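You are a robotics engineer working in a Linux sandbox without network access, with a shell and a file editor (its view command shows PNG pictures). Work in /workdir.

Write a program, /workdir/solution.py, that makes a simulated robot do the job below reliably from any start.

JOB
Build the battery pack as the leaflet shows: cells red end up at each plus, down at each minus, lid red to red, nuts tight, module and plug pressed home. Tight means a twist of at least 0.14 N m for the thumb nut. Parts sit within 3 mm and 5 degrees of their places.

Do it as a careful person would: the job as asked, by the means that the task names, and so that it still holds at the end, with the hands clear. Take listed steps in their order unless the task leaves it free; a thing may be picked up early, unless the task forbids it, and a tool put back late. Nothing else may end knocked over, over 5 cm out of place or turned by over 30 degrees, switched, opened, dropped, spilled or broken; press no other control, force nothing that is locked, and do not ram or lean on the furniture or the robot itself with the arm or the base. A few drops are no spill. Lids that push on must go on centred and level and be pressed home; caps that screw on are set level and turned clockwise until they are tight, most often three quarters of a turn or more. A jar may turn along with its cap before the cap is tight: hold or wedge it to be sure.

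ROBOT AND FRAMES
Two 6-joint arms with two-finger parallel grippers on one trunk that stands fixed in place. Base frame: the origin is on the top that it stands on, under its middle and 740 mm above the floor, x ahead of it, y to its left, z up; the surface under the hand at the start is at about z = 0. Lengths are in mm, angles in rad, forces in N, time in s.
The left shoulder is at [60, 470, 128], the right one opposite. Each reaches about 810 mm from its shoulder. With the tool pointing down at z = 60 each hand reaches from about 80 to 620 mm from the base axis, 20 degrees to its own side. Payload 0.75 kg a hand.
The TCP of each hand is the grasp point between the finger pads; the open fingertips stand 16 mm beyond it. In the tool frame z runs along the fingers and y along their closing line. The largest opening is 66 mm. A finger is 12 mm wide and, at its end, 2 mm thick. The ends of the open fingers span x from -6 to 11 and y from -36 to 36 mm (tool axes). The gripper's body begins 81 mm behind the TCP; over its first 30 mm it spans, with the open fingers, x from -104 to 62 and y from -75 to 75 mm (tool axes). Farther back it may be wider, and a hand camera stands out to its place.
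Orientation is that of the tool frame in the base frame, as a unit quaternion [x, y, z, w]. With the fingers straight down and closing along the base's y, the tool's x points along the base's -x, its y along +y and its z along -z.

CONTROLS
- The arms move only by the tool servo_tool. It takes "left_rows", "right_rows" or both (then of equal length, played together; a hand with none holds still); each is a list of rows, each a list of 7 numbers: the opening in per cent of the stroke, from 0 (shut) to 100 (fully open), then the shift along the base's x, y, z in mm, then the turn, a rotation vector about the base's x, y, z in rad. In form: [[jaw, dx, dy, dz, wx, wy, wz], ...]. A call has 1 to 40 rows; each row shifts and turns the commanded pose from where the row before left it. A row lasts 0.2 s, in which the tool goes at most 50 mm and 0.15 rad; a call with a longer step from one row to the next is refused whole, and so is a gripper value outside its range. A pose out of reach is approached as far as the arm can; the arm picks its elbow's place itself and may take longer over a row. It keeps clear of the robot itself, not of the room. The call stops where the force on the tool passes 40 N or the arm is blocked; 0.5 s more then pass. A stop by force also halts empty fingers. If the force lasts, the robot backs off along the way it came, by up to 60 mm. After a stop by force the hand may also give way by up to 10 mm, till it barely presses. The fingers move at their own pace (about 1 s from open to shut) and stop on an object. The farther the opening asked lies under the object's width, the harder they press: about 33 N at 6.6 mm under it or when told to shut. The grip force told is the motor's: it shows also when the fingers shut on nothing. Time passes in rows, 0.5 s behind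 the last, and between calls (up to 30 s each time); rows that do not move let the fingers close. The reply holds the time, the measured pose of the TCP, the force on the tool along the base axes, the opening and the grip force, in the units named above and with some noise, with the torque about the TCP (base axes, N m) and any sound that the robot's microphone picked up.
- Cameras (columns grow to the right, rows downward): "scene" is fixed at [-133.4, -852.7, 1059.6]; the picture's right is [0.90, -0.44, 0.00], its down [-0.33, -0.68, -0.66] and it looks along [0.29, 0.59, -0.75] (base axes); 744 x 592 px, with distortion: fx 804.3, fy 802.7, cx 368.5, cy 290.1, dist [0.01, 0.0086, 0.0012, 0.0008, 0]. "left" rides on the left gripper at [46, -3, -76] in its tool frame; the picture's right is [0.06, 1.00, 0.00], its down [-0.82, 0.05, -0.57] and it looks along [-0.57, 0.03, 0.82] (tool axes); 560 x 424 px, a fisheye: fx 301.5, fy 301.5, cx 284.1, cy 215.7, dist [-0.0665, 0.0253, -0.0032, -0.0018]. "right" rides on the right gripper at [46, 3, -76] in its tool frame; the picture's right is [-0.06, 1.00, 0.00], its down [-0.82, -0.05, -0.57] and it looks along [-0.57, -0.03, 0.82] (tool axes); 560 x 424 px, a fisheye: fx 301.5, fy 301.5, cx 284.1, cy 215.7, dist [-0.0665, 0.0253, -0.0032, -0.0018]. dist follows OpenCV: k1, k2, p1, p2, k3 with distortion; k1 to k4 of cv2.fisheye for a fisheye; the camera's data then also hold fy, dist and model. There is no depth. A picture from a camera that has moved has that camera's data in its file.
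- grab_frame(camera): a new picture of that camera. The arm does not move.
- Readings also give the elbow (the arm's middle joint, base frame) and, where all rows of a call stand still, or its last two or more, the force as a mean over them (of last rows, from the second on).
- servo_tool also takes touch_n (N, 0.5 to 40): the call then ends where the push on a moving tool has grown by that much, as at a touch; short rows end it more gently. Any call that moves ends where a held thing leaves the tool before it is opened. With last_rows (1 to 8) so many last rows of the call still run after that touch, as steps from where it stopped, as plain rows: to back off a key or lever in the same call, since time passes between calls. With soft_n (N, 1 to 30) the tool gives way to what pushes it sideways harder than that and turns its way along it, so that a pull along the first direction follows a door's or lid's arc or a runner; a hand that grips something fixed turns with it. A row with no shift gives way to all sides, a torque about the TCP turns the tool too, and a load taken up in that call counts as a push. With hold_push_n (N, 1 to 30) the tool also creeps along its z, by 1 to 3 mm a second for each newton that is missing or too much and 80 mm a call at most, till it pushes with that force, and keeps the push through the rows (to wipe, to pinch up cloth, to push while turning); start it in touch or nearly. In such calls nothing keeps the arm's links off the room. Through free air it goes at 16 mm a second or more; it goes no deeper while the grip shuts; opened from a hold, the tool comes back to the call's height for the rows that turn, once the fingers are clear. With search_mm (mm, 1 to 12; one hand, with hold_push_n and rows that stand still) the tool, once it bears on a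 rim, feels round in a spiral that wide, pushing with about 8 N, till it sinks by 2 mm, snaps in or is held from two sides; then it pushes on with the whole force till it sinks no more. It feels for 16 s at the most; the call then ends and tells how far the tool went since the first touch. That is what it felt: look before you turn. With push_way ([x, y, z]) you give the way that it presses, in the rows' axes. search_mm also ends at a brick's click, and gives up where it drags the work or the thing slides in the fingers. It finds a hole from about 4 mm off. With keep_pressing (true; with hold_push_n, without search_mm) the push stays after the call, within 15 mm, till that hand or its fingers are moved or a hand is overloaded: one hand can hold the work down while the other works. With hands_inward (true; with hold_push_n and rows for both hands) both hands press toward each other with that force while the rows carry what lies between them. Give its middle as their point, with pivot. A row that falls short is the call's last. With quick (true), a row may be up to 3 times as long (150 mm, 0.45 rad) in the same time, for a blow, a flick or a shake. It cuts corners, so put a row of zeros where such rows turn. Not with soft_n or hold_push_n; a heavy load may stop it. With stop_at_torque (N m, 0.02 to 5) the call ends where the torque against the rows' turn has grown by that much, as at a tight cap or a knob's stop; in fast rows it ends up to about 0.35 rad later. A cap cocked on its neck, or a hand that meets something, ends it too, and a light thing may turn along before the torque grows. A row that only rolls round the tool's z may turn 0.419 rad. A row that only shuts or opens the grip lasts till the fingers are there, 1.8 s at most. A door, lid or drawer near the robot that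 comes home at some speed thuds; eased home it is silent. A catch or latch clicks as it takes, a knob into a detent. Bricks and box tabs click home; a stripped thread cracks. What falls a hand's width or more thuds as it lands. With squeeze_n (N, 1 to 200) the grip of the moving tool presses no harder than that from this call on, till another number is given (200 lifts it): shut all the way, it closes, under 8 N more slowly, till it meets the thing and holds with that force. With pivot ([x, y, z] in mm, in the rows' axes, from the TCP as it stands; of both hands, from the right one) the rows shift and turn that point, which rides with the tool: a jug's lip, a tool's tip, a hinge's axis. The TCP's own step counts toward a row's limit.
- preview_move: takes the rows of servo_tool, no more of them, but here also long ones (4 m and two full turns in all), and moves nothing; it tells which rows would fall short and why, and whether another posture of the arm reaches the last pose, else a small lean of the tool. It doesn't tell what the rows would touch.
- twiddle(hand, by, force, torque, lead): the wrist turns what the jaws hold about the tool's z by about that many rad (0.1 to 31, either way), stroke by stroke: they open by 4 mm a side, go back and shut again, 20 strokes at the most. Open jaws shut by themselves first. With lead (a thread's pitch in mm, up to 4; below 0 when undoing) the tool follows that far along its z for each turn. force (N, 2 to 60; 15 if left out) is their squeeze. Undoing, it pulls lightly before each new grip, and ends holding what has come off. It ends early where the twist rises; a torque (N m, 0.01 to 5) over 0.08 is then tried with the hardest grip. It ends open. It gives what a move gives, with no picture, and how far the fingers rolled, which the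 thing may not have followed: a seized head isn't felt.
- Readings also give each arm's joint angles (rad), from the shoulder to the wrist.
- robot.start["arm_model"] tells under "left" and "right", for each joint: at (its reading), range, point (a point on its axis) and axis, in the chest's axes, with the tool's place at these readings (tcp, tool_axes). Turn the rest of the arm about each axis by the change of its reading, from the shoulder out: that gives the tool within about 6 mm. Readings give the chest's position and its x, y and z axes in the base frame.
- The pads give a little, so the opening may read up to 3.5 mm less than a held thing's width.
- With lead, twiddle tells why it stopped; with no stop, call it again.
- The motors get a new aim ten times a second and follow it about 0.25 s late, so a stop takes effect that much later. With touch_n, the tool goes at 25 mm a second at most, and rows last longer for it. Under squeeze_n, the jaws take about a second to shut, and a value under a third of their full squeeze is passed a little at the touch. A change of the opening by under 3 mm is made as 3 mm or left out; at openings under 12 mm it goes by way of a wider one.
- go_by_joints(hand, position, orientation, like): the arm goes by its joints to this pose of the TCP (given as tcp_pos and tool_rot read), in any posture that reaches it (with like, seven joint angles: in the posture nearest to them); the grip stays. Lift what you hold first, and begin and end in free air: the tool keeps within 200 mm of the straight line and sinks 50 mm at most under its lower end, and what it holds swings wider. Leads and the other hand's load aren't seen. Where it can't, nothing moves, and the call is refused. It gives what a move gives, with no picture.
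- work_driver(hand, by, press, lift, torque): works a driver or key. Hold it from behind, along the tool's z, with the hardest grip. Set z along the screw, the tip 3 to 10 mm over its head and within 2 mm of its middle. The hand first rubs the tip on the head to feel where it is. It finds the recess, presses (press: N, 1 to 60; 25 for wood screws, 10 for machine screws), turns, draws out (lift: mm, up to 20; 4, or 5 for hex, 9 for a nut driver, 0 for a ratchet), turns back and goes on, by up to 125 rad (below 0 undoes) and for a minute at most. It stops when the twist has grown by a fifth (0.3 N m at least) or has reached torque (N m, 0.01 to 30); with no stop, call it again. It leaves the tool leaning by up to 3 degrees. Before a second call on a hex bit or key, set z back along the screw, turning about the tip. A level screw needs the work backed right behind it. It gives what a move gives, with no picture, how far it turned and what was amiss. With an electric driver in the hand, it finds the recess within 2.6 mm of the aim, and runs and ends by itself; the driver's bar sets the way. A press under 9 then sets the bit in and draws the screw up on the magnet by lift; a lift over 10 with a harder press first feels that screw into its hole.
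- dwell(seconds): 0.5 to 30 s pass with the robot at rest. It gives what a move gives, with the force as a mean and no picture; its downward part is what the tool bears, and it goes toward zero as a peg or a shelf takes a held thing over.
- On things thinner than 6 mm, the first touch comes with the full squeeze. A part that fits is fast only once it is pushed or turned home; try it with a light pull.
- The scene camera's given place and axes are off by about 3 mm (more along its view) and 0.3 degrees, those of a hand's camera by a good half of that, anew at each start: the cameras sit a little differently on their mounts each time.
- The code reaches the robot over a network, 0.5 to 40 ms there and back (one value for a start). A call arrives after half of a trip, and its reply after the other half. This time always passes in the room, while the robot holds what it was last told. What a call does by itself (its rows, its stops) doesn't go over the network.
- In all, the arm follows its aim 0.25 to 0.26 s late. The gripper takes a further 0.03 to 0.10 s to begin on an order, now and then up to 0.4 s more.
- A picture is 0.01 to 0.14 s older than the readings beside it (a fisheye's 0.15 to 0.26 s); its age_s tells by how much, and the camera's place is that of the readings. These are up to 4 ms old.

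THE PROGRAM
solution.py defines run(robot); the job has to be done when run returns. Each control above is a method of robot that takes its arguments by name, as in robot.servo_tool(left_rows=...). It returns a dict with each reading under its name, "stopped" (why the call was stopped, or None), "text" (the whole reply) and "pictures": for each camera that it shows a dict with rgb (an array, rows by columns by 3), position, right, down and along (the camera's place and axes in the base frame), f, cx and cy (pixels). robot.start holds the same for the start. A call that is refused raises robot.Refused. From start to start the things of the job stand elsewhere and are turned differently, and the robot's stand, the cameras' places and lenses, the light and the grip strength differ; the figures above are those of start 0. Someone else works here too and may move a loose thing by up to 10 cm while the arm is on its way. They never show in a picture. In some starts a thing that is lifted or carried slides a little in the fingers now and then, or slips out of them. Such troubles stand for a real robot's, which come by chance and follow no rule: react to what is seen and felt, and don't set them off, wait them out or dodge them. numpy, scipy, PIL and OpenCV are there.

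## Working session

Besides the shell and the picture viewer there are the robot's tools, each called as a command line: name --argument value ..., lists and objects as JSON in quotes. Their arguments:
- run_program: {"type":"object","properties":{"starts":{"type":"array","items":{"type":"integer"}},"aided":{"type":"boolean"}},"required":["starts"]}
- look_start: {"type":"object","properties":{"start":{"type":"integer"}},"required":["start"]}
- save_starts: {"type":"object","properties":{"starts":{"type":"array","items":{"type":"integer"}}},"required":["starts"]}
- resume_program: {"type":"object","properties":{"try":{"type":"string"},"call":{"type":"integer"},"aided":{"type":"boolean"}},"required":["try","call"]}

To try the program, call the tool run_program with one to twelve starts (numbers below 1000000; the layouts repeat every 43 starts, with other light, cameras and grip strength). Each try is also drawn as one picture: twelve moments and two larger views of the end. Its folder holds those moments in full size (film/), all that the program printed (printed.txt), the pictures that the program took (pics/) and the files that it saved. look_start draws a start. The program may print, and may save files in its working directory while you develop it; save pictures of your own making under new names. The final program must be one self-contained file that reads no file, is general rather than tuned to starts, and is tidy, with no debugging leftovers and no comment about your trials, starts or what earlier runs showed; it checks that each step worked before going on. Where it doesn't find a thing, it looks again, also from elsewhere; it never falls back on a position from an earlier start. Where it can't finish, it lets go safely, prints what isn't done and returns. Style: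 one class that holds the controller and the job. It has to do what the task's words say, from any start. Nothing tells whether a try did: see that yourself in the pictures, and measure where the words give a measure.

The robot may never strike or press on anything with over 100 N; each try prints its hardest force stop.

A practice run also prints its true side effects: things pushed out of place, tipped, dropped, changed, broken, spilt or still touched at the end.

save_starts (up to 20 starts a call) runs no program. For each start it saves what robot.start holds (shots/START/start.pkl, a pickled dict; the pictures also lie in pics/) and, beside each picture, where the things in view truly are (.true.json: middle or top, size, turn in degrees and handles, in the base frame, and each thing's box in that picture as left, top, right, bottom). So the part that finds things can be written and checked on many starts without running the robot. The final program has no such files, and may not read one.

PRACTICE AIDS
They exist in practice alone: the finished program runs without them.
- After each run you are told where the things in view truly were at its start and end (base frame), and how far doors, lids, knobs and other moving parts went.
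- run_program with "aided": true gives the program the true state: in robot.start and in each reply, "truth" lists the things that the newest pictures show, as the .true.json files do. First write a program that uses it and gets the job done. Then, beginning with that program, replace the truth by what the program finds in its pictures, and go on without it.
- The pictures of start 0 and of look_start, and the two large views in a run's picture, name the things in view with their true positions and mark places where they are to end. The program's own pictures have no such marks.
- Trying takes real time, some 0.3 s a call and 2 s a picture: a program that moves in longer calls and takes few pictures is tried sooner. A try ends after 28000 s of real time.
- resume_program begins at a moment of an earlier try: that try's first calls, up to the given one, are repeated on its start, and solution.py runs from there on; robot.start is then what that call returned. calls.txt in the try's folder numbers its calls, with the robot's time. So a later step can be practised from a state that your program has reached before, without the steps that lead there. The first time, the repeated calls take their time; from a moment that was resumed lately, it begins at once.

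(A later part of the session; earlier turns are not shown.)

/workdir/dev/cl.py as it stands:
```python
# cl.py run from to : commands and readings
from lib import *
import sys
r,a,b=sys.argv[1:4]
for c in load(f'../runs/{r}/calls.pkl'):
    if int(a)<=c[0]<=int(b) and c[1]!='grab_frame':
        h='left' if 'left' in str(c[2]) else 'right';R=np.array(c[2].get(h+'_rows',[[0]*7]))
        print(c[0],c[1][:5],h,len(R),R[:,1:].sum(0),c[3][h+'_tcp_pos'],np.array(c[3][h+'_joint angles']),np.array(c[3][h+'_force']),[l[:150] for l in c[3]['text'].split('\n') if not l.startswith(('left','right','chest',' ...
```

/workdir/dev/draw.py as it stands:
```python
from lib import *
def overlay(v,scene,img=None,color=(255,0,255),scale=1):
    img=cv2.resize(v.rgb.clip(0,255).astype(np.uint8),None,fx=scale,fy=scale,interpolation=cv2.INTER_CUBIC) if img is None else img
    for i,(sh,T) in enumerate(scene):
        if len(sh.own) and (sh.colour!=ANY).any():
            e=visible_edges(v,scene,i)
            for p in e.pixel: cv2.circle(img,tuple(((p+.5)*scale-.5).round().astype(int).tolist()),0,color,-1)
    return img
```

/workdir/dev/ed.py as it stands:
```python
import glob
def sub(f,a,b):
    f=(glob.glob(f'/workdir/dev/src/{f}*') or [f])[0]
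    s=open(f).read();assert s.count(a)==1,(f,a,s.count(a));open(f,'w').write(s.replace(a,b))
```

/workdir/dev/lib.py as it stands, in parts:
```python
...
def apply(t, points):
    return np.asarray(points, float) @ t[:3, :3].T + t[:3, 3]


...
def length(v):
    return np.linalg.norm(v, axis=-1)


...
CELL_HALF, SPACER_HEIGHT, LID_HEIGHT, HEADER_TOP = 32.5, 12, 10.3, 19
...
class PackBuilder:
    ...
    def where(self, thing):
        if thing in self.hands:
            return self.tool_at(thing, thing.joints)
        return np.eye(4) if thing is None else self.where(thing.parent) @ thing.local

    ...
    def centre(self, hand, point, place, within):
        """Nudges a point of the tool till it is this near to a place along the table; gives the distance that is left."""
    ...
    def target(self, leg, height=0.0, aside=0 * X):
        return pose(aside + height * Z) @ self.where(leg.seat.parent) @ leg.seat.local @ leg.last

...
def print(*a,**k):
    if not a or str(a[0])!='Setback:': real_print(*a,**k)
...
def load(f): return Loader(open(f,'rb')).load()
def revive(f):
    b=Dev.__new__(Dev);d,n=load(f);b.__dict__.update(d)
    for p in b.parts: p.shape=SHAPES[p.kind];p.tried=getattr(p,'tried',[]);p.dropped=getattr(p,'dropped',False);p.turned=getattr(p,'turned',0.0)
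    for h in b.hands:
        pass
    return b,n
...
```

```bash
cd /workdir/dev; export OMP_NUM_THREADS=1; cat pv.py; cat > t1.py <<'E'
import sys,glob,re,pickle,os
from lib import *
import lib,__main__
__main__.Record=Record
for d in sorted(sum([glob.glob('../runs/%s_*'%r) for r in sys.argv[1:]],[])):
    L=open(d+'/log.txt').read().split('\n')
    calls={c[0]:c for c in pickle.load(open(d+'/calls.pkl','rb'))}
    for l in L:
        if ' thread ' in l:
            n=int(l.split()[0])
            m=max(k for k in range(n+1) if os.path.exists(f'{d}/post_{k}.pkl'))
            b,_=revive(f'{d}/post_{m}.pkl')
            h=[h for h in b.hands if h.held][0];leg=h.leg;nut=b.where(leg.part)
            miss, sight = (nut - b.target(leg))[:3, 3], (nut - b.where(h) @ h.mount)[:3, 3]
            tr=[t for k in range(m,0,-1) if calls[k][3].get('truth') for t in [calls[k][3]['truth']]][0]
            t=min([t for t in tr if 'nut' in t['name']],key=lambda t:length(t['centre']-nut[:3,3]),default=None)
            print(d[-11:],n,l.split()[2],'los %.2f'%length(miss - sight * miss[2] / sight[2]),'miss',miss,'tilt %.3f'%length(nut[:2,2]),'| z',t and t['centre'][2],'tilt',t and t['tilt'])
E
python t1.py 040 041
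```

```text
# pv.py run call... : pictures of these calls with the model drawn in
from draw import *
import json,glob
def view_at(r,n,tag='post'):
    b,_=revive(f'{r}/{tag}_{n}.pkl');L=load(r+'/calls.pkl');gr=[(c[0],c[2]['camera']) for c in L if c[1]=='grab_frame'];cam=dict(gr)[n]
    fs=sorted(f for f in glob.glob(r+'/pics/*.png') if not os.path.basename(f).startswith('000'));f=fs[len(fs)-len(gr)+[g[0] for g in gr].index(n)]
    p=json.load(open(f[:-4]+'.json'));p['rgb']=cv2.imread(f)[...,::-1];h=b.scene_camera if cam=='scene' else b.hands[cam=='right']
    v=make_view(p) if cam=='scene' else make_view(p,h.mount,h.opening);v.hand=h;v.camera=b.where(h)@h.mount;return b,v
if __name__=='__main__':
    T=[]
    for a in sys.argv[1:]:
        if not a.isdigit(): r='../runs/'+a;continue
        b,v=view_at(r,int(a),'post' if os.path.exists(f'{r}/post_{a}.pkl') else 'pre');img=cv2.resize(overlay(v,b.scene()),(560,424));cv2.putText(img,r[8:]+' '+a,(3,14),0,.5,(255,255,0),1);T.append(img)
    k=min(3,len(T)) if len(T)!=4 else 2;T+=[0*T[0]]*(-len(T)%k)
    cv2.imwrite('m1.png',np.vstack([np.hstack(T[i:i+k]) for i in range(0,len(T),k)])[...,::-1])
040_start43 266 True los 0.87 miss [ 0.72 -0.5   0.08] tilt 0.034 | z 98.0 tilt 0
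040_start43 391 False los 1.14 miss [0.94 0.15 0.76] tilt 0.006 | z 98.0 tilt 0
040_start43 402 True los 0.93 miss [0.68 0.4  0.42] tilt 0.007 | z 98.0 tilt 0
040_start51 319 True los 0.78 miss [-0.33 -1.11  0.5 ] tilt 0.004 | z 98.0 tilt 1
040_start51 467 True los 0.88 miss [-0.75 -1.15  1.05] tilt 0.014 | z 98.0 tilt 0
040_start55 267 True los 0.52 miss [-0.13  0.    0.8 ] tilt 0.011 | z 98.0 tilt 0
040_start55 404 True los 0.54 miss [ 0.38 -0.44  1.09] tilt 0.003 | z 98.0 tilt 0
040_start58 271 True los 0.32 miss [-0.03 -0.36 -0.11] tilt 0.012 | z 98.0 tilt 0
040_start58 443 True los 0.52 miss [0.5  0.06 0.09] tilt 0.019 | z 98.0 tilt 0
040_start61 260 True los 0.46 miss [ 0.18 -0.26  1.09] tilt 0.023 | z 98.0 tilt 0
040_start61 399 True los 0.50 miss [ 0.29 -0.17  0.42] tilt 0.014 | z 98.0 tilt 0
040_start62 252 True los 0.29 miss [-0.    0.01  0.6 ] tilt 0.007 | z 98.0 tilt 0
040_start62 380 True los 0.91 miss [0.91 0.01 0.07] tilt 0.009 | z 98.0 tilt 0
040_start67 357 False los 2.25 miss [-1.65  1.26  0.82] tilt 0.007 | z 99.0 tilt 2
040_start67 364 True los 0.14 miss [ 0.07 -0.07 -0.1 ] tilt 0.010 | z 98.0 tilt 0
040_start67 483 False los 0.18 miss [-0.07 -0.12 -0.09] tilt 0.066 | z 98.0 tilt 0
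040_start67 491 True los 0.15 miss [ 0.01 -0.19  0.14] tilt 0.004 | z 98.0 tilt 0
040_start71 278 True los 0.70 miss [ 0.41 -0.59  0.11] tilt 0.010 | z 98.0 tilt 0
040_start71 438 True los 0.60 miss [ 0.3  -0.21 -0.36] tilt 0.013 | z 98.0 tilt 0
040_start80 289 True los 0.72 miss [ 0.63 -0.32  0.25] tilt 0.007 | z 98.0 tilt 0
040_start80 409 False los 1.02 miss [ 0.46 -0.66 -0.4 ] tilt 0.015 | z 98.0 tilt 0
040_start80 421 False los 3.04 miss [2.75 0.64 0.52] tilt 0.005 | z 99.0 tilt 1
040_start80 458 False los 1.04 miss [-0.02 -1.05  0.02] tilt 0.006 | z 98.0 tilt 0
040_start80 466 True los 0.94 miss [ 0.19 -0.39 -0.77] tilt 0.008 | z 98.0 tilt 0
040_start81 306 True los 0.66 miss [-0.04 -0.43 -0.62] tilt 0.014 | z 98.0 tilt 0
040_start81 455 True los 0.23 miss [-0.06  0.22  0.02] tilt 0.008 | z 98.0 tilt 0
040_start82 295 True los 0.21 miss [0.07 0.02 0.47] tilt 0.004 | z 98.0 tilt 0
040_start82 424 True los 0.80 miss [-0.41 -0.85 -0.36] tilt 0.006 | z 98.0 tilt 0
040_start84 337 False los 2.11 miss [-0.18  1.34  1.64] tilt 0.008 | z 99.0 tilt 2
040_start84 351 True los 0.60 miss [-0.19 -0.87  0.62] tilt 0.045 | z 98.0 tilt 1
040_start84 509 True los 0.11 miss [ 0.08  0.15 -0.13] tilt 0.010 | z 98.0 tilt 0
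041_start44 287 True los 0.45 miss [ 0.35 -0.1   0.39] tilt 0.014 | z 98.0 tilt 0
041_start44 414 False los 2.81 miss [-0.25  1.7   2.42] tilt 0.013 | z 99.0 tilt 2
041_start44 425 False los 1.47 miss [0.88 0.34 1.45] tilt 0.008 | z 98.0 tilt 0
041_start44 436 False los 1.13 miss [ 0.65 -0.05  1.63] tilt 0.001 | z 98.0 tilt 0
041_start44 447 False los 1.62 miss [0.93 0.34 1.63] tilt 0.002 | z 98.0 tilt 0
041_start44 460 False los 1.63 miss [0.83 0.55 1.46] tilt 0.002 | z 98.0 tilt 1
041_start44 471 False los 3.74 miss [0.9  2.22 2.57] tilt 0.017 | z 99.0 tilt 1
041_start44 485 False los 1.31 miss [ 0.84 -0.29  1.88] tilt 0.003 | z 98.0 tilt 0
041_start45 291 True los 0.60 miss [-0.05 -0.65  0.09] tilt 0.009 | z 98.0 tilt 1
041_start45 455 False los 1.34 miss [-0.62 -0.38  0.53] tilt 0.014 | z 98.0 tilt 0
041_start45 462 False los 1.23 miss [-0.57 -0.34  0.51] tilt 0.002 | z 98.0 tilt 0
041_start45 470 False los 1.17 miss [-0.72  0.2   0.82] tilt 0.006 | z 98.0 tilt 0
041_start45 483 False los 9.83 miss [-4.23 -5.31  2.51] tilt 0.014 | z 100.0 tilt 1
041_start45 493 False los 1.01 miss [-0.67  0.04  0.68] tilt 0.023 | z 98.0 tilt 0
041_start45 501 True los 0.94 miss [-0.45 -0.05  0.57] tilt 0.005 | z 98.0 tilt 0
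041_start46 310 True los 0.54 miss [0.47 0.   0.37] tilt 0.015 | z 98.0 tilt 0
041_start46 339 True los 0.36 miss [ 0.29 -0.11  0.36] tilt 0.027 | z 98.0 tilt 0
041_start46 481 False los 2.90 miss [-1.14 -2.71 -0.25] tilt 0.005 | z 101.0 tilt 89
041_start46 495 True los 0.54 miss [-0.22 -0.57 -0.52] tilt 0.006 | z 101.0 tilt 89
041_start47 312 True los 0.10 miss [0.02 0.06 0.98] tilt 0.004 | z 98.0 tilt 0
041_start47 433 True los 0.37 miss [0.24 0.03 0.33] tilt 0.007 | z 98.0 tilt 0
041_start48 419 False los 2.63 miss [-0.74  1.66  1.78] tilt 0.007 | z 99.0 tilt 3
041_start48 427 False los 3.23 miss [-0.11  2.23  1.85] tilt 0.031 | z 99.0 tilt 2
041_start48 440 True los 0.56 miss [0.42 0.11 0.4 ] tilt 0.010 | z 98.0 tilt 0
041_start48 577 True los 0.25 miss [ 0.22  0.33 -0.2 ] tilt 0.009 | z 98.0 tilt 0
041_start49 249 True los 0.23 miss [ 0.16 -0.12 -0.15] tilt 0.001 | z 98.0 tilt 0
041_start49 377 True los 0.33 miss [ 0.33  0.19 -0.14] tilt 0.024 | z 98.0 tilt 0
041_start50 260 True los 0.59 miss [ 0.1  -0.93  0.99] tilt 0.001 | z 98.0 tilt 0
041_start50 331 False los 6.40 miss [-1.12 -3.73 -4.91] tilt 0.101 | z 98.0 tilt 174
041_start50 340 False los 6.46 miss [-0.96 -2.94 -5.38] tilt 0.029 | z 98.0 tilt 169
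041_start50 348 False los 6.47 miss [-1.64 -2.31 -5.39] tilt 0.008 | z 98.0 tilt 167
041_start50 356 False los 7.65 miss [-1.62 -4.   -5.13] tilt 0.022 | z 98.0 tilt 168
041_start50 363 False los 6.67 miss [-0.34 -1.91 -7.31] tilt 0.021 | z 96.0 tilt 168
041_start50 374 False los 5.07 miss [-0.33 -1.94 -4.79] tilt 0.017 | z 98.0 tilt 168
041_start50 384 False los 3.74 miss [-1.55 -1.47 -2.49] tilt 0.021 | z 101.0 tilt 168
041_start52 315 True los 0.26 miss [ 0.01 -0.46  0.32] tilt 0.003 | z 98.0 tilt 0
041_start52 427 True los 0.30 miss [-0.16 -0.13 -0.23] tilt 0.030 | z 98.0 tilt 0
041_start53 269 True los 0.25 miss [-0.77  0.28  0.52] tilt 0.005 | z 98.0 tilt 0
041_start53 410 True los 0.59 miss [-0.23 -0.49 -0.44] tilt 0.019 | z 98.0 tilt 0
041_start54 281 True los 0.91 miss [0.48 0.17 1.04] tilt 0.018 | z 98.0 tilt 0
041_start54 422 True los 0.76 miss [ 0.73 -0.55  1.39] tilt 0.014 | z 98.0 tilt 0
041_start56 281 True los 0.21 miss [-0.12  0.05  0.4 ] tilt 0.010 | z 98.0 tilt 0
041_start56 406 True los 0.62 miss [-0.5   0.22  0.63] tilt 0.034 | z 98.0 tilt 0
041_start57 303 True los 0.41 miss [ 0.36 -0.01  0.21] tilt 0.008 | z 98.0 tilt 0
041_start57 434 True los 0.87 miss [0.6  0.09 0.75] tilt 0.010 | z 98.0 tilt 0
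```

```bash
cd /workdir/dev; export OMP_NUM_THREADS=1; python - <<'E'
from ed import sub
sub('70','''sight * miss[2] / sight[2]) > 1 or abs(miss[2]) > 3 or length(nut[:2, 2]) > 0.05:''','''sight * miss[2] / sight[2]) > 1.7 or abs(miss[2]) > 3 or length(nut[:2, 2]) > 0.08:''')
E
awk '$1>=545 && $1<=575' ../runs/041_start56/log.txt | cut -c1-170; echo; awk '$1>=178 && $1<=200' ../runs/041_start48/log.txt | cut -c1-170; python pv.py 041_start48 183 186 189 193
```

```text
545    fit l 0.2mm 0.12deg cr0:0.99 li9:0.65 nu10:0.78 nu11:0.72 mo12:0.78 0.2s
545   seen cr0 0.99 0.97 6009
545   seen li9 0.65 0.84 9268
545   seen mo12 0.78 0.92 4898
545   release mo12 [-0.55 -0.21  0.36 -0.84  0.45 -0.08]
545 == checkpoint press in the plug
549    fit r 0.2mm 0.16deg cr0:0.76 st1:0.97 sp8:0.39 li9:0.49 0.1s
549    fit r 0.2mm 0.06deg cr0:0.77 st1:0.96 sp8:0.30 li9:0.54 0.1s
549   seen pl13 0.00 0.00 0 hidden [  74. -222.  -97.]
549   spot r pl13 True 0.87 [ 271. -199.    6.] [ 1. -2.  0.]
549    fit r 0.2mm 0.05deg cr0:0.77 st1:0.97 sp8:0.33 li9:0.54 pl13:0.93 0.1s
549 == checkpoint press in the plug
549   choose pl13 right -0.57 1.42 direct
553    fit r 0.4mm 0.15deg cr0:0.18 pl13:0.79 0.1s
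553   seen pl13 0.79 0.99 1544
555    fit r 0.2mm 0.02deg pl13:0.62 0.1s
555   seen pl13 0.62 0.99 2457
557   nudge [-0.1 -0.3  1.6] F [-1. -4.  8.] w 31.0
558   nudge [ 0.1 -0.4  1.6] F [ -6. -11.  17.] w 31.4
559   nudge [ 0.1 -0.5  1.5] F [ -6. -17.  25.] w 31.4
560 ! servo_tool [] stopped in row 4 (right hand): the force on the tool passed its limit at 43 N (the readings are from after the stop); the commanded pose is now the me
560 SETBACK the right arm was stopped: stopped in row 4 (right hand): the force on the tool passed its limit at 43 N (the readings are from after the stop); the commanded
561 ! go_by_joints [] None
563 ! go_by_joints [] None
563 == checkpoint press in the plug
563   choose pl13 right -0.57 1.41 direct
567    fit r 1.3mm 0.24deg cr0:0.10 st1:0.94 pl13:0.98 0.1s
567   seen pl13 0.98 0.93 1707
569    fit r 0.7mm 0.16deg st1:0.84 pl13:0.96 0.1s
569   seen pl13 0.96 0.93 2191
571   nudge [ 0.5 -0.7 -0.1] F [ 1. -1.  2.] w 31.0
572   set_jaw F [1. 1. 3.] w 17.8
574    fit r 0.0mm 0.00deg pl13:1.00 0.1s
574   seen pl13 1.00 0.85 1703

179    fit l 0.3mm 0.13deg cr0:0.89 st1:0.90 ce3:1.00 ce5:0.89 sp8:0.96 mo12:0.27 0.1s
179   seen st1 0.90 0.99 22848
179   seen ce5 0.89 0.95 3563
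181   nudge [ 0.4  0.8 -0.6] F [-1. -1.  2.] w 29.9
182   set_jaw F [-0. -0.  3.] w 16.9
184    fit l 0.4mm 0.13deg st1:0.96 ce3:0.87 ce5:0.90 sp8:0.95 mo12:0.39 0.2s
184   seen ce5 0.90 0.86 5539
186    fit l 0.8mm 0.31deg cr0:0.93 st1:0.53 ce2:1.00 ce5:0.65 sp8:0.99 li9:0.92 nu10:0.97 nu11:0.86 0.2s
186   seen ce5 0.65 0.91 5507
186    fit l 0.0mm 0.00deg cr0:0.93 st1:0.54 ce2:1.00 ce5:0.84 sp8:0.99 li9:0.91 nu10:0.95 nu11:0.86 0.3s
186   seen ce5 0.84 0.91 5455
186   seen cr0 0.93 0.96 12134
187    bias 18 [-0.03  0.    0.02 -0.01 -0.01 -0.01] [ 2.2  10.19  9.54  1.26  1.75  3.22]
188    fit l 0.3mm 0.13deg cr0:0.79 ce2:0.15 ce4:0.68 ce5:0.11 ce6:0.05 ce7:0.28 sp8:0.98 li9:0.94 nu10:0.90 nu11:0.88 0.2s
188   seen ce5 0.11 0.57 4783 hidden [-3. -2.  5.]
188    fit l 0.0mm 0.00deg cr0:0.79 ce2:0.15 ce4:0.70 ce5:0.15 ce6:0.05 ce7:0.28 sp8:0.98 li9:0.94 nu10:0.90 nu11:0.88 0.2s
188   seen ce5 0.15 0.57 4731 hidden [-3. -2.  5.]
188    fit l 0.0mm 0.00deg cr0:0.81 ce2:0.04 ce4:0.69 ce5:0.15 ce6:0.02 ce7:0.28 sp8:0.98 li9:0.88 nu10:0.90 nu11:0.86 0.3s
188   seen ce5 0.15 0.57 4750 hidden [-3. -2.  5.]
188    fit l 0.0mm 0.01deg cr0:0.88 ce2:0.07 ce4:0.68 ce5:0.15 ce6:0.04 ce7:0.32 sp8:0.98 li9:0.88 nu10:0.90 nu11:0.88 0.3s
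188   seen ce5 0.15 0.51 3128 hidden [ 1.  2. 22.]
188 SETBACK the cell sits askew in the fingers
190 ! go_by_joints [] None
191 ! go_by_joints [] None
191 == checkpoint put a cell into socket 4
191   choose ce5 left 1.0 0.11 direct
193    fit l 0.4mm 0.18deg cr0:0.86 st1:0.54 ce2:0.97 ce4:1.00 ce5:0.04 sp8:1.00 li9:0.87 nu10:0.90 nu11:0.89 0.2s
193   seen ce5 0.04 0.53 5455 hidden [-3. -2.  5.]
193    fit l 0.0mm 0.00deg cr0:0.86 st1:0.54 ce2:0.97 ce4:0.93 ce5:0.06 sp8:1.00 li9:0.87 nu10:0.89 nu11:0.89 0.2s
193   seen ce5 0.06 0.53 5454 hidden [-3. -2.  5.]
193    fit l 0.0mm 0.01deg cr0:0.89 st1:0.54 ce2:0.96 ce4:1.00 ce5:0.26 sp8:1.00 li9:0.87 nu10:0.89 nu11:0.91 0.3s
193   seen ce5 0.26 0.55 7120
193    fit l 0.0mm 0.01deg cr0:0.86 st1:0.54 ce2:0.97 ce4:0.90 ce5:0.32 sp8:1.00 li9:0.87 nu10:0.87 nu11:0.89 0.3s
193   seen ce5 0.32 0.46 6087
193   seen cr0 0.86 0.92 12609
194    bias 24 [-0.01  0.03  0.02 -0.01 -0.01 -0.  ] [ 2.2  10.19 10.88  1.26  2.09  3.22]
195    fit l 0.4mm 0.41deg cr0:0.68 ce2:0.03 ce4:0.61 ce5:0.13 ce7:0.09 sp8:1.00 li9:0.88 nu10:0.90 nu11:0.92 0.2s
195   seen ce5 0.13 0.42 6173 NOT [-8. -8. -6.]
195    fit l 0.0mm 0.00deg cr0:0.66 ce2:0.03 ce4:0.63 ce5:0.11 ce7:0.09 sp8:1.00 li9:0.88 nu10:0.90 nu11:0.92 0.2s
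195   seen ce5 0.11 0.42 6050 NOT [-8. -8. -6.]
195    fit l 0.0mm 0.00deg cr0:0.67 ce2:0.04 ce4:0.62 ce5:0.19 ce7:0.09 sp8:1.00 li9:0.88 nu10:0.90 nu11:0.92 0.4s
195   seen ce5 0.19 0.41 6166 NOT [-8. -8. -6.]
195    fit l 0.0mm 0.00deg cr0:0.68 ce2:0.04 ce4:0.65 ce5:0.14 ce7:0.08 sp8:1.00 li9:0.88 nu10:0.89 nu11:0.92 0.4s
195   seen ce5 0.14 0.42 5711 NOT [-8. -8. -3.]
195 SETBACK the cell sits askew in the fingers
197 ! go_by_joints [] None
198 ! go_by_joints [] None
198 == checkpoint put a cell into socket 4
198   choose ce5 left 0.99 0.19 direct
200    fit l 0.6mm 0.24deg cr0:0.72 st1:0.37 ce2:1.00 ce4:0.14 ce5:0.16 sp8:1.00 li9:0.96 nu10:0.94 nu11:0.83 0.2s
200   seen ce5 0.16 0.45 6156 NOT [-8. -8. -7.]
200    fit l 0.0mm 0.00deg cr0:0.66 st1:0.37 ce2:1.00 ce4:0.17 ce5:0.16 sp8:1.00 li9:0.96 nu10:0.94 nu11:0.83 0.4s
200   seen ce5 0.16 0.44 6086 NOT [-8. -8. -6.]
200    fit l 0.0mm 0.00deg cr0:0.72 st1:0.37 ce2:1.00 ce4:0.15 ce5:0.15 sp8:1.00 li9:0.96 nu10:0.95 nu11:0.83 0.6s
200   seen ce5 0.15 0.44 6071 NOT [-7. -8. -6.]
200    fit l 0.0mm 0.00deg cr0:0.63 st1:0.37 ce2:1.00 ce4:0.15 ce5:0.11 sp8:1.00 li9:0.96 nu10:0.94 nu11:0.83 0.3s
200   seen ce5 0.11 0.45 6017 NOT [-8. -8. -6.]
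200 SETBACK the cell sits askew in the fingersTraceback (most recent call last):
  File "/workdir/dev/pv.py", line 13, in <module>
    b,v=view_at(r,int(a),'post' if os.path.exists(f'{r}/post_{a}.pkl') else 'pre');img=cv2.resize(overlay(v,b.scene()),(560,424));cv2.putText(img,r[8:]+' '+a,(3,14),0,.5,(255,255,0),1);T.append(img)
        ~~~~~~~^^^^^^^^^^^^^^^^^^^^^^^^^^^^^^^^^^^^^^^^^^^^^^^^^^^^^^^^^^^^^^^^^^^
  File "/workdir/dev/pv.py", line 5, in view_at
    b,_=revive(f'{r}/{tag}_{n}.pkl');L=load(r+'/calls.pkl');gr=[(c[0],c[2]['camera']) for c in L if c[1]=='grab_frame'];cam=dict(gr)[n]
        ~~~~~~^^^^^^^^^^^^^^^^^^^^^^
  File "/workdir/dev/lib.py", line 1998, in revive
    b=Dev.__new__(Dev);d,n=load(f);b.__dict__.update(d)
                           ~~~~^^^
  File "/workdir/dev/lib.py", line 1996, in load
    def load(f): return Loader(open(f,'rb')).load()
                               ~~~~^^^^^^^^
FileNotFoundError: [Errno 2] No such file or directory: '../runs/041_start48/pre_183.pkl'
```

```bash
cd /workdir/dev; export OMP_NUM_THREADS=1; python pv.py 041_start48 184 186 188 193; python cl.py ../runs/041_start48 185 188
```

```text
185 servo left 26 [  94.97 -241.89    7.08   -0.02    0.02   -0.65] [232.5, -3.4, 135.7] [ 1.2   0.56  0.    1.07  0.04  1.54 -1.38] [ 2.1 -5.4  1. ] []
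187 servo left 11 [  4.35   1.44 -60.76   0.03  -0.     0.02] [253.0, 2.5, 91.3] [ 1.17  0.58  0.    1.18  0.03  1.41 -1.37] [ 3.1 -0.6  8. ] []
```

View /workdir/dev/m1.png

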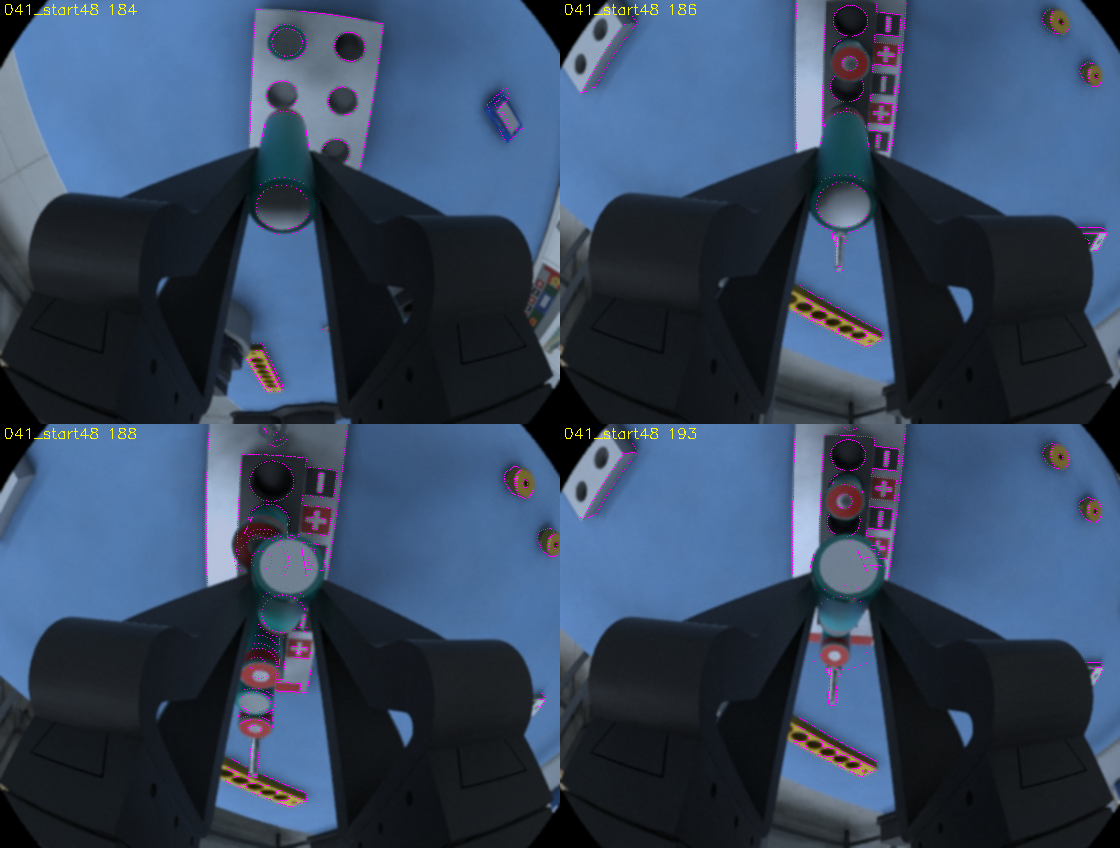

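```bash
cd /workdir/dev; export OMP_NUM_THREADS=1; cat > t2.py <<'E'
import sys,glob,re,pickle,os
from lib import *
import lib,__main__
__main__.Record=Record
R=[]
for d in sorted(sum([glob.glob('../runs/%s_*'%r) for r in sys.argv[1:]],[])):
    for f in sorted(glob.glob(d+'/post_*.pkl'),key=lambda f:int(f.split('_')[-1][:-4])):
        b,n=revive(f)
        for h in b.hands:
            if h.held and h.leg.seat.parent is not None and h.held.local is not None and h.leg.seat.parent.local is not None:
                leg=h.leg;tip=-CELL_HALF*b.target(leg)[2,:3]*(leg.part.kind=='cell')
                m=apply(b.where(leg.part),tip)-apply(b.target(leg),tip)
                if length(m[:2])<25: R.append((d[-11:],n,leg.part.kind,m,leg.seat))
import collections
G=collections.defaultdict(list)
for d,n,k,m,s in R:
    lev='hover' if abs(m[2]-s.hover)<9 else 'entry' if abs(m[2]-s.entry-9)<6 else None
    if lev: G[k,lev].append(length(m[:2]))
    if d=='041_start48' and 184<n<190: print(n,m)
for k,v in G.items(): print(k,len(v),np.percentile(v,[50,75,90,97,100]))
E
python t2.py 040 041
```

```text
186 [-5.26 -3.65 72.51]
188 [12.09 -1.64 11.01]
('cell', 'hover') 145 [1.93 2.63 3.92 4.9  6.64]
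('cell', 'entry') 217 [1.43 2.01 2.78 3.58 6.35]
('spacer', 'entry') 27 [1.8  2.44 2.66 3.2  3.27]
('lid', 'entry') 34 [1.53 2.42 3.33 3.77 3.78]
('nut', 'hover') 48 [1.72 2.68 3.47 3.82 5.53]
('nut', 'entry') 75 [1.68 2.25 2.71 3.07 3.19]
('module', 'hover') 22 [2.23 3.51 5.19 6.67 6.95]
('module', 'entry') 23 [1.86 2.46 2.88 3.8  5.01]
('plug', 'hover') 22 [ 2.69  3.88  4.53  8.51 11.47]
('plug', 'entry') 30 [ 1.9   2.45  3.11  4.65 12.06]
('spacer', 'hover') 1 [0.17 0.17 0.17 0.17 0.17]
```

```bash
cd /workdir/dev; export OMP_NUM_THREADS=1; python - <<'E'
from ed import sub
sub('70','''            if length(miss[:2]) < within and abs(miss[2]) < 1.5:
                break''','''            if length(miss[:2]) < within and abs(miss[2]) < 1.5 or length(hand.force) > 18:
                break''')
sub('70','''        tip = -CELL_HALF * self.target(leg)[2, :3] * (part.kind == "cell" and bool(seat.parent))
''','''        tip = -CELL_HALF * self.target(leg)[2, :3] * (part.kind == "cell" and bool(seat.parent))
        if tip.any():
            self.centre(hand, apply(part.local, tip), apply(self.target(leg, seat.hover - 2), tip), 1.5)
''')
E
grep -n -B14 -A3 "cradle is not where" ../runs/041_start45/log.txt ../runs/041_start54/log.txt ../runs/040_start80/log.txt -h | cut -c1-150
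```

```text
467-389   nudge [ 0.9 -0.3 -1.1] F [ 3. -3.  0.] w 32.1
468-390   set_jaw F [ 2. -2. -1.] w 19.5
469-391   roll 0.20 T 0.21 F [ 3. -6.  0.] w 19.5 [(93.0, 90.0)]
470-392   roll 0.20 T 0.14 F [ 2. -6.  1.] w 19.5 [(93.0, 87.0)]
471-393   roll 0.20 T 0.20 F [ 5. -6.  1.] w 19.2 [(93.0, 86.0)]
472-394   roll 0.20 T 0.12 F [ 2. -5.  0.] w 19.2 [(93.0, 80.0)]
473-395   roll 0.20 T 0.23 F [ 4. -8.  2.] w 19.5 [(93.0, 77.0)]
474-396   roll 0.20 T -0.00 F [ 0. -3. -0.] w 19.2 [(93.0, 76.0)]
475-397   roll 0.20 T 0.23 F [ 3. -7.  3.] w 19.2 [(93.0, 75.0)]
476-397   pull 0.16
477-400    fit l 0.3mm 0.22deg cr0:0.25 st1:0.90 sp8:0.49 li9:0.23 nu11:0.07 0.3s
478-400   seen cr0 0.25 0.68 6936 NOT [-8. -2. -1.]
479-400   spot l cr0 True 0.93 [362. 108.   0.] [-5. -3. -0.]
480-400    fit l 0.2mm 0.03deg cr0:0.88 st1:0.95 sp8:1.00 li9:0.40 nu11:0.61 0.4s
481:400 SETBACK the cradle is not where it was
482-402 ! go_by_joints [] None
483-403 ! go_by_joints [] None
484-403 == checkpoint tighten thumb nut 1
--
424-327   nudge [0.3 0.8 0.1] F [-2.  6. -2.] w 32.2
425-328   set_jaw F [-1.  3.  2.] w 19.5
426-329   roll 4.96 T 0.06 F [-1.  3. -0.] w 19.3 [(94.0, -1.0)]
427-332    fit l 0.8mm 0.12deg cr0:0.81 st1:1.00 sp8:0.83 li9:0.57 nu10:0.83 nu11:0.85 0.3s
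428-332   seen cr0 0.81 0.94 11060
429-332   seen nu11 0.85 0.78 3048
430-333   nudge [ 0.5 -0.7  1.6] F [-0.  1. -1.] w 32.4
431-334   nudge [ 0.5 -0.4 -0.6] F [ 1. -5.  0.] w 32.4
432-335   set_jaw F [ 3. -7.  1.] w 19.6
433-336   roll 3.98 T 0.05 F [-0. -1.  3.] w 19.6 [(93.0, 132.0)]
434-339    fit l 0.2mm 0.19deg cr0:0.05 st1:1.00 sp8:0.05 li9:0.10 0.4s
435-339   seen cr0 0.05 0.71 13818 NOT [ 6. -9. -1.]
436-339   spot l cr0 True 0.85 [167. -34.   0.] [ 3. -1. -0.]
437-339    fit l 0.5mm 0.11deg cr0:0.73 st1:1.00 sp8:0.86 li9:0.63 nu11:0.66 0.4s
438:339 SETBACK the cradle is not where it was
439-341 ! go_by_joints [] None
440-342 ! go_by_joints [] None
441-342 == checkpoint tighten thumb nut 1
--
511-425   nudge [0.8 2.1 3.4] F [ 0.  2. -0.] w 19.4
512-426   nudge [-0.6 -0.2 -5. ] F [2. 7. 1.] w 19.3
513-427   nudge [-3.9 -2.2 -3.9] F [-2. -2. -6.] w 19.3
514-428   nudge [3.5 0.6 6.7] F [-2. -5. -0.] w 19.3
515-429   nudge [ 3.  -1.1 -0.3] F [2. 5. 0.] w 19.3
516-430   nudge [-1.2  0.  -0.7] F [ 1. -0. -1.] w 19.3
517-431   nudge [-1.2  0.1 -0.6] F [ 0.  1. -0.] w 19.3
518-432   nudge [-0.5 -0.3 -0.7] F [ 0.  0. -0.] w 19.3
519-433   nudge [0.1 1.4 4.3] F [-2. -6. -1.] w 19.3
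520-435    fit r 0.1mm 0.06deg cr0:0.17 st1:0.99 li9:0.16 nu11:0.96 0.2s
521-435   seen nu11 0.96 0.87 2824
522-435   seen cr0 0.17 0.81 4869 NOT [-2. -3. -1.]
523-435   spot r cr0 False 0.25
524-435    fit r 0.0mm 0.00deg st1:0.99 nu11:0.66 0.0s
525:435 SETBACK the cradle is not where it was
526-436 ! go_by_joints [] None
527-438 ! go_by_joints [] None
528-438 == checkpoint set on thumb nut 2
--
554-460   seen nu11 0.96 0.86 2816
555-460   seen cr0 0.73 0.94 4411
556-462   nudge [0.1 2.  3.2] F [1. 3. 0.] w 19.3
557-463   nudge [-0.5 -0.1  0.8] F [1. 2. 0.] w 19.3
558-464   nudge [ 0.1 -0.7 -0.5] F [ 2.  3. -2.] w 19.3
559-466    fit r 0.2mm 0.06deg cr0:0.72 st1:0.98 sp8:0.97 li9:0.54 nu11:0.93 0.2s
560-466   seen nu11 0.93 0.87 2825
561-466   seen cr0 0.72 0.96 4928
562-466   thread True lower True [0.5 0.8]
563-467   nudge [-3.  -0.8  1. ] F [-2. -5. -1.] w 19.3
564-470    fit r 0.3mm 0.04deg cr0:0.12 st1:1.00 li9:0.15 nu11:0.75 0.2s
565-470   seen cr0 0.12 0.86 3421 NOT [-2. -2. -1.]
566-470   spot r cr0 False 0.64
567-470    fit r 0.1mm 0.01deg st1:1.00 0.0s
568:470 SETBACK the cradle is not where it was
569-471 ! go_by_joints [] None
570-472 ! go_by_joints [] None
571-472 == checkpoint tighten thumb nut 2
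```

```bash
cd /workdir/dev; cat src/60_plan.py; cat chk.py; cat sm.py
```

```text
    # ------------------------------------------------------------ keeping clear

    def arm_balls(self, hand, joints):
        """Balls that fill an arm's two long links, in the base frame."""
        frames = [self.foot(hand) @ frame for frame in chain(joints + hand.error[:6])]
        centres = np.concatenate([np.linspace(frames[a][:3, 3], frames[b][:3, 3], 7)[1:] for a, b in ((1, 2), (2, 4))])
        return np.c_[centres, np.repeat([55, 42], 6)][3:]

    def clearance(self, hand, centres, radii, ignore=()):
        """For each set of balls, its least gap to the parts, the fixtures and the other arm (not to the table)."""
        least = np.full(len(centres), 60.0)
        for shape, where in self.scene(ignore) + [thing for part in self.parts if part not in ignore for thing in part.ghost]:
            local = apply(inverse(where), centres)
            near = length(np.maximum(abs(local - shape.middle) - (shape.high - shape.middle), 0)) - radii < least[:, None]
            gap = np.full(near.shape, np.inf)
            gap[near] = gaps(shape, local[near])
            least = np.minimum(least, (gap - radii).min(1))
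        if hand:
            other = self.hands[hand is self.hands[0]]
            for ball in [*self.arm_balls(other, other.joints), np.r_[apply(self.where(other), (0, 0, -90)), 125]]:
                least = np.minimum(least, (length(centres - ball[:3]) - radii).min(1) - ball[3])
        return least

    def carried_balls(self, hand):
        balls = hand_balls(hand.opening)
        if hand.held:
            load = part_balls(hand.held.shape)
            balls = np.r_[balls, np.c_[apply(hand.held.local, load[:, :3]), load[:, 3]]]
        return balls

    def room(self, hand, tools):
        """The gap that hand and load have at each of these poses; none at all if the pose is out of reach."""
        joints, balls = self.joints_for(hand, tools), self.carried_balls(hand)
        gap = self.clearance(None, np.array([apply(tool, balls[:, :3]) for tool in tools]), balls[:, 3], [hand.held])
        return np.where(((joints > JOINT_LOW) & (joints < JOINT_HIGH)).all(1), gap, -np.inf)

    def passable(self, hand, path, gain=0.1):
        """Whether the arm keeps its distance along a path: from what it has at the ends, it must gain so much a mm."""
        points = np.array([hand.joints, *path])
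        if ((points[1:-1] < JOINT_LOW) | (points[1:-1] > JOINT_HIGH)).any():
            return False
        points = np.concatenate([np.linspace(a, b, 3 + int(length(b - a) / 0.05)) for a, b in zip(points, points[1:])])
        balls, tools = self.carried_balls(hand), np.array([self.tool_at(hand, joints) for joints in points])
        links = np.array([self.arm_balls(hand, joints) for joints in points])
        centres = np.concatenate([[apply(tool, balls[:, :3]) for tool in tools], links[..., :3]], 1)
        radii = np.r_[balls[:, 3], links[0, :, 3]]
        gap = np.minimum(self.clearance(hand, centres, radii, [hand.held]), (centres[..., 2] - radii).min(1))
        done = np.r_[0, np.cumsum(length(np.diff(centres[:, :len(balls)], axis=0)).max(1))]
        needed = np.minimum(np.minimum(gap[0] + gain * done, gap[-1] + gain * (done[-1] - done)) - 2, 22)
        return (gap >= needed).all()

    def lifted(self, hand, joints, height, draw_in=0.0):
        """The posture with the same turn of the tool in which hand and load are at least so high, within reach."""
        tool, balls = self.tool_at(hand, joints), self.carried_balls(hand)
        tool = raised(tool, max(0.0, height - (apply(tool, balls[:, :3])[:, 2] - balls[:, 3]).min()))
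        wrist = apply(tool, -HAND * Z) - hand.shoulder
        out = length(wrist[:2])
        tool[:2, 3] -= wrist[:2] * (1 - min(max(out - draw_in, 230), np.sqrt(585 ** 2 - wrist[2] ** 2)) / out)
        return self.joints_for(hand, tool).clip(JOINT_LOW, JOINT_HIGH)

    def route(self, hand, goal):
        """A clear path to a posture; a long one leads high over the table, where something may have been moved to."""
        start = hand.joints
        if length(self.tool_at(hand, goal)[:2, 3] - self.where(hand)[:2, 3]) < 60 and self.passable(hand, [goal]):
            return [goal]
        for gain in (0.1, 0.04):
            for height, draw_in in ((120, 0), (150, 0), (130, 60), (190, 30), (190, 120)):
                path = [self.lifted(hand, start, height, draw_in), self.lifted(hand, goal, height, draw_in), goal]
                if self.passable(hand, path, gain):
                    return path
        for _ in range(60):
            ends = [self.lifted(hand, joints, *self.random.uniform((90, 0), (220, 150))) for joints in (start, goal)]
            middle = (ends[0] + ends[1]) / 2 + self.random.normal(0, [0.4, 0.3, 0.3, 0.3, 0.3, 0.8])
            path = [ends[0], self.lifted(hand, middle.clip(JOINT_LOW, JOINT_HIGH), 130), ends[1], goal]
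            if self.passable(hand, path, 0.03):
                return path
        raise NoWay(f"no clear way for the {hand.name} arm")

    def park(self, hand):
        if length(hand.joints - PARKED) > 0.1:
            self.drive(hand, self.route(hand, PARKED))

    def travel(self, hand, tool):
        self.park(self.hands[hand is self.hands[0]])
        self.drive(hand, self.route(hand, self.joints_for(hand, tool)))

    # ------------------------------------------------------------ choosing grasps

    def grasp_costs(self, part, places, grasps):
        """For each hand, grasp and place of a part, how awkward it is to hold it there, and the best of its equals."""
        equals = EQUALS[part.kind]
        tools = np.array(places)[None, :, None] @ equals @ np.array([grasp.tool for grasp in grasps])[:, None, None]
        level = (abs(tools[..., 2, 1]) < 0.13) & (tools[..., 2, 2] < -0.45)
        costs = np.full((2, *level.shape), np.inf)
        for hand, cost in zip(self.hands, costs):
            if not level.any():
                break
            joints = np.stack([self.joints_for(hand, raised(tools[level], height)) for height in (0, 35)])
            room = np.minimum(joints - JOINT_LOW, JOINT_HIGH - joints).min(0)
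            strain = (0.3 * (1 - room / 0.25).clip(0) ** 2).sum(1) + 0.02 * abs(joints[0, :, 5])
            cost[level] = np.where(room.min(1) > 0, strain + 0.3 * (1 + tools[level][:, 2, 2]), np.inf)
            for grasp, some, tool in zip(grasps, cost, tools):
                within, balls = np.isfinite(some), hand_balls(grasp.opening)
                body = balls[:, 2] < -90
                balls[body, 3] += 6
                centres = balls[:, :3] @ tool[within][:, :3, :3].transpose(0, 2, 1) + tool[within][:, None, :3, 3]
                gap, above = np.zeros(len(centres)), (centres[..., 2] - balls[:, 3]).min(1) > 0.5
                gap[above] = self.clearance(None, centres[above], balls[:, 3], [part])
                foot = (gaps(ARM_FOOT, centres[:, body] - hand.shoulder * (X + Y)) - balls[body, 3]).min(1)
                cramped = 14 * (1 - foot / 39).clip(0) ** 2
                some[within] += np.where(gap > 0.5, grasp.cost + cramped + 1 / gap.clip(0.5), np.inf)
        return costs.min(-1), costs.argmin(-1)

    def resting_seats(self, part):
        """Free places on the table where a part can wait for another grasp or the other hand."""
        count = 1 if part.kind == "nut" and not part.dropped else 12
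        places = np.array([pose((x, y, 0)) @ spin(Z, 2 * np.pi * (i + self.random.random()) / count) @ rest
                           for x in range(100, 420, 25) for y in range(-300, 301, 25) for i in range(count)
                           for rest in rests_of(part)])
        balls = part_balls(part.shape)
        centres = balls[:, :3] @ places[:, :3, :3].transpose(0, 2, 1) + places[:, None, :3, 3]
        gap = self.clearance(None, centres, balls[:, 3], [part])
        order = np.argsort(-np.minimum(gap, 30) + abs(places[:, 1, 3]) / 25 + 10 * self.random.random(len(gap)))
        return [make_seat(None, places[i], 0, 30) for i in order[:200] if gap[i] > 12]

    def plan(self, part, goal, relays=True):
        """The first leg of the easiest way to a seat: hand, grasp, the part's equals at both ends, and where it ends."""
        grasps, equals, seats, held = GRASPS[part.kind], EQUALS[part.kind], [goal], part.parent in self.hands
        if held:
            grasps = [*grasps, Record(**{**vars(part.parent.leg.grasp), "tool": inverse(part.local)})]
        for relayed in (False, True)[:1 + relays]:
            seats += self.resting_seats(part) if relayed else []
            places = [self.where(part), *[self.where(seat.parent) @ seat.local for seat in seats]]
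            costs, best = self.grasp_costs(part, places, grasps)
            costs[..., 1] += [grasp.unsteady for grasp in grasps]
            costs[..., 0] += [[max(0, part.tried.count((hand, grasp)) - 1) for grasp in grasps] for hand in self.hands]
            if held:
                costs[..., 0] = np.inf
                costs[self.hands.index(part.parent), -1, 0] = 0
            remaining = np.r_[0, np.full(len(seats) - 1, np.inf)]
            for _ in range(3):
                onward = (costs[..., 1:] + remaining).min(-1, keepdims=True)
                remaining[1:] = (costs[..., 2:] + onward).min((0, 1)) + 1.5
            total = costs[..., :1] + costs[..., 1:] + remaining
            if total.min() < 2.5:
                break
        hand, grasp, seat = np.unravel_index(total.argmin(), total.shape)
        first, last = equals[best[hand, grasp, [0, seat + 1]]]
        return Record(part=part, hand=self.hands[hand], grasp=grasps[grasp], first=first, last=last, seat=seats[seat],
                      cost=total.min())

# chk.py run : end state from the aided truth
from lib import *
import glob,sys
for r in sorted(glob.glob(f'../runs/{sys.argv[1]}*'),key=lambda d:int(d.split('start')[1])):
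    L=load(r+'/calls.pkl');TT=[c[3]['truth'] for c in L if c[3].get('truth')];got={};worst={}
    cr0=[t for T in TT for t in T if 'cradle' in t['name']][0]
    for T in TT:
        cr=[t for t in T if 'cradle' in t['name']]
        if not cr: continue
        cr=cr[0];W=inverse(pose((*cr['centre'][:2],0),turn(np.radians(cr['yaw'])*Z)))
        for t in T:
            k=TRUE_KIND.get(t['name']);p=apply(W,t['centre']);dy=(t['yaw']-cr['yaw']+180)%360-180
            if k=='cell' and abs(p[1])<5 and p[2]<46 and abs(p[0])<60: i=abs(SOCKETS-p[0]).argmin();got['c%d'%i]=(length(p-(SOCKETS[i],0,42.3)),abs(t['tilt']-180*(i%2)))
            elif k=='nut' and p[2]>80: got['n%d'%(p[0]>0)]=(length(p-(np.sign(p[0])*79.1,0,93)),t['tilt'])
            elif k in('spacer','lid','module','plug'):
                g=dict(spacer=(0,0,69),lid=(0,0,84),module=(-22,0,95.3),plug=(36,0,102))[k];got[k]=(length(p-g),max(t['tilt'],abs(dy) if k in('lid','module') else min(abs(dy),180-abs(dy))))
    bad={k:v for k,v in got.items() if v[0]>2.5 or v[1]>3}
    tw=[float(l.split()[2]) for l in open(r+'/log.txt') if l.split()[1:2]==['pull']]
    print(r[8:],len(got),'worst %.1f mm %d deg'%tuple(np.max(list(got.values()),0)),bad,'cradle moved %.0f mm %d deg'%(length(np.subtract(cr['centre'],cr0['centre'])),(cr['yaw']-cr0['yaw']+180)%360-180),[t for t in tw if t>.09],'Fmax %.0f'%max(length(np.array(c[3].get(h+'_force',[0]))) for c in L for h in SHOULDERS))
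# sm.py run-prefix : short summary of each start's log
import glob,re,sys
for d in sorted(glob.glob(f'/workdir/runs/{sys.argv[1]}*'),key=lambda d:int(d.split('start')[1])):
    out=[];step=''
    for l in open(d+'/log.txt'):
        n=l.split(' ')[0]
        if 'checkpoint' in l: step=re.sub(r'put a cell into socket |put on the |press in the |thumb |pull | tight again','',l.split('checkpoint ')[1].strip())
        elif 'SETBACK' in l: out.append(f'[{n} {step}] '+l.split('SETBACK ')[1].strip()[:110])
        elif 'heard' in l and not re.search(r"\['heard: snap'\]",l): out.append(f'[{n} {step}] '+re.search(r"heard[^']*",l)[0])
        elif re.match(r'\S*(Error|Impasse|Refused|NoWay)',l): out.append(l.strip()[:150])
    print(d.split('/')[-1],n,step,'|',' ; '.join(out[:int(sys.argv[2]) if len(sys.argv)>2 else 8]))
```

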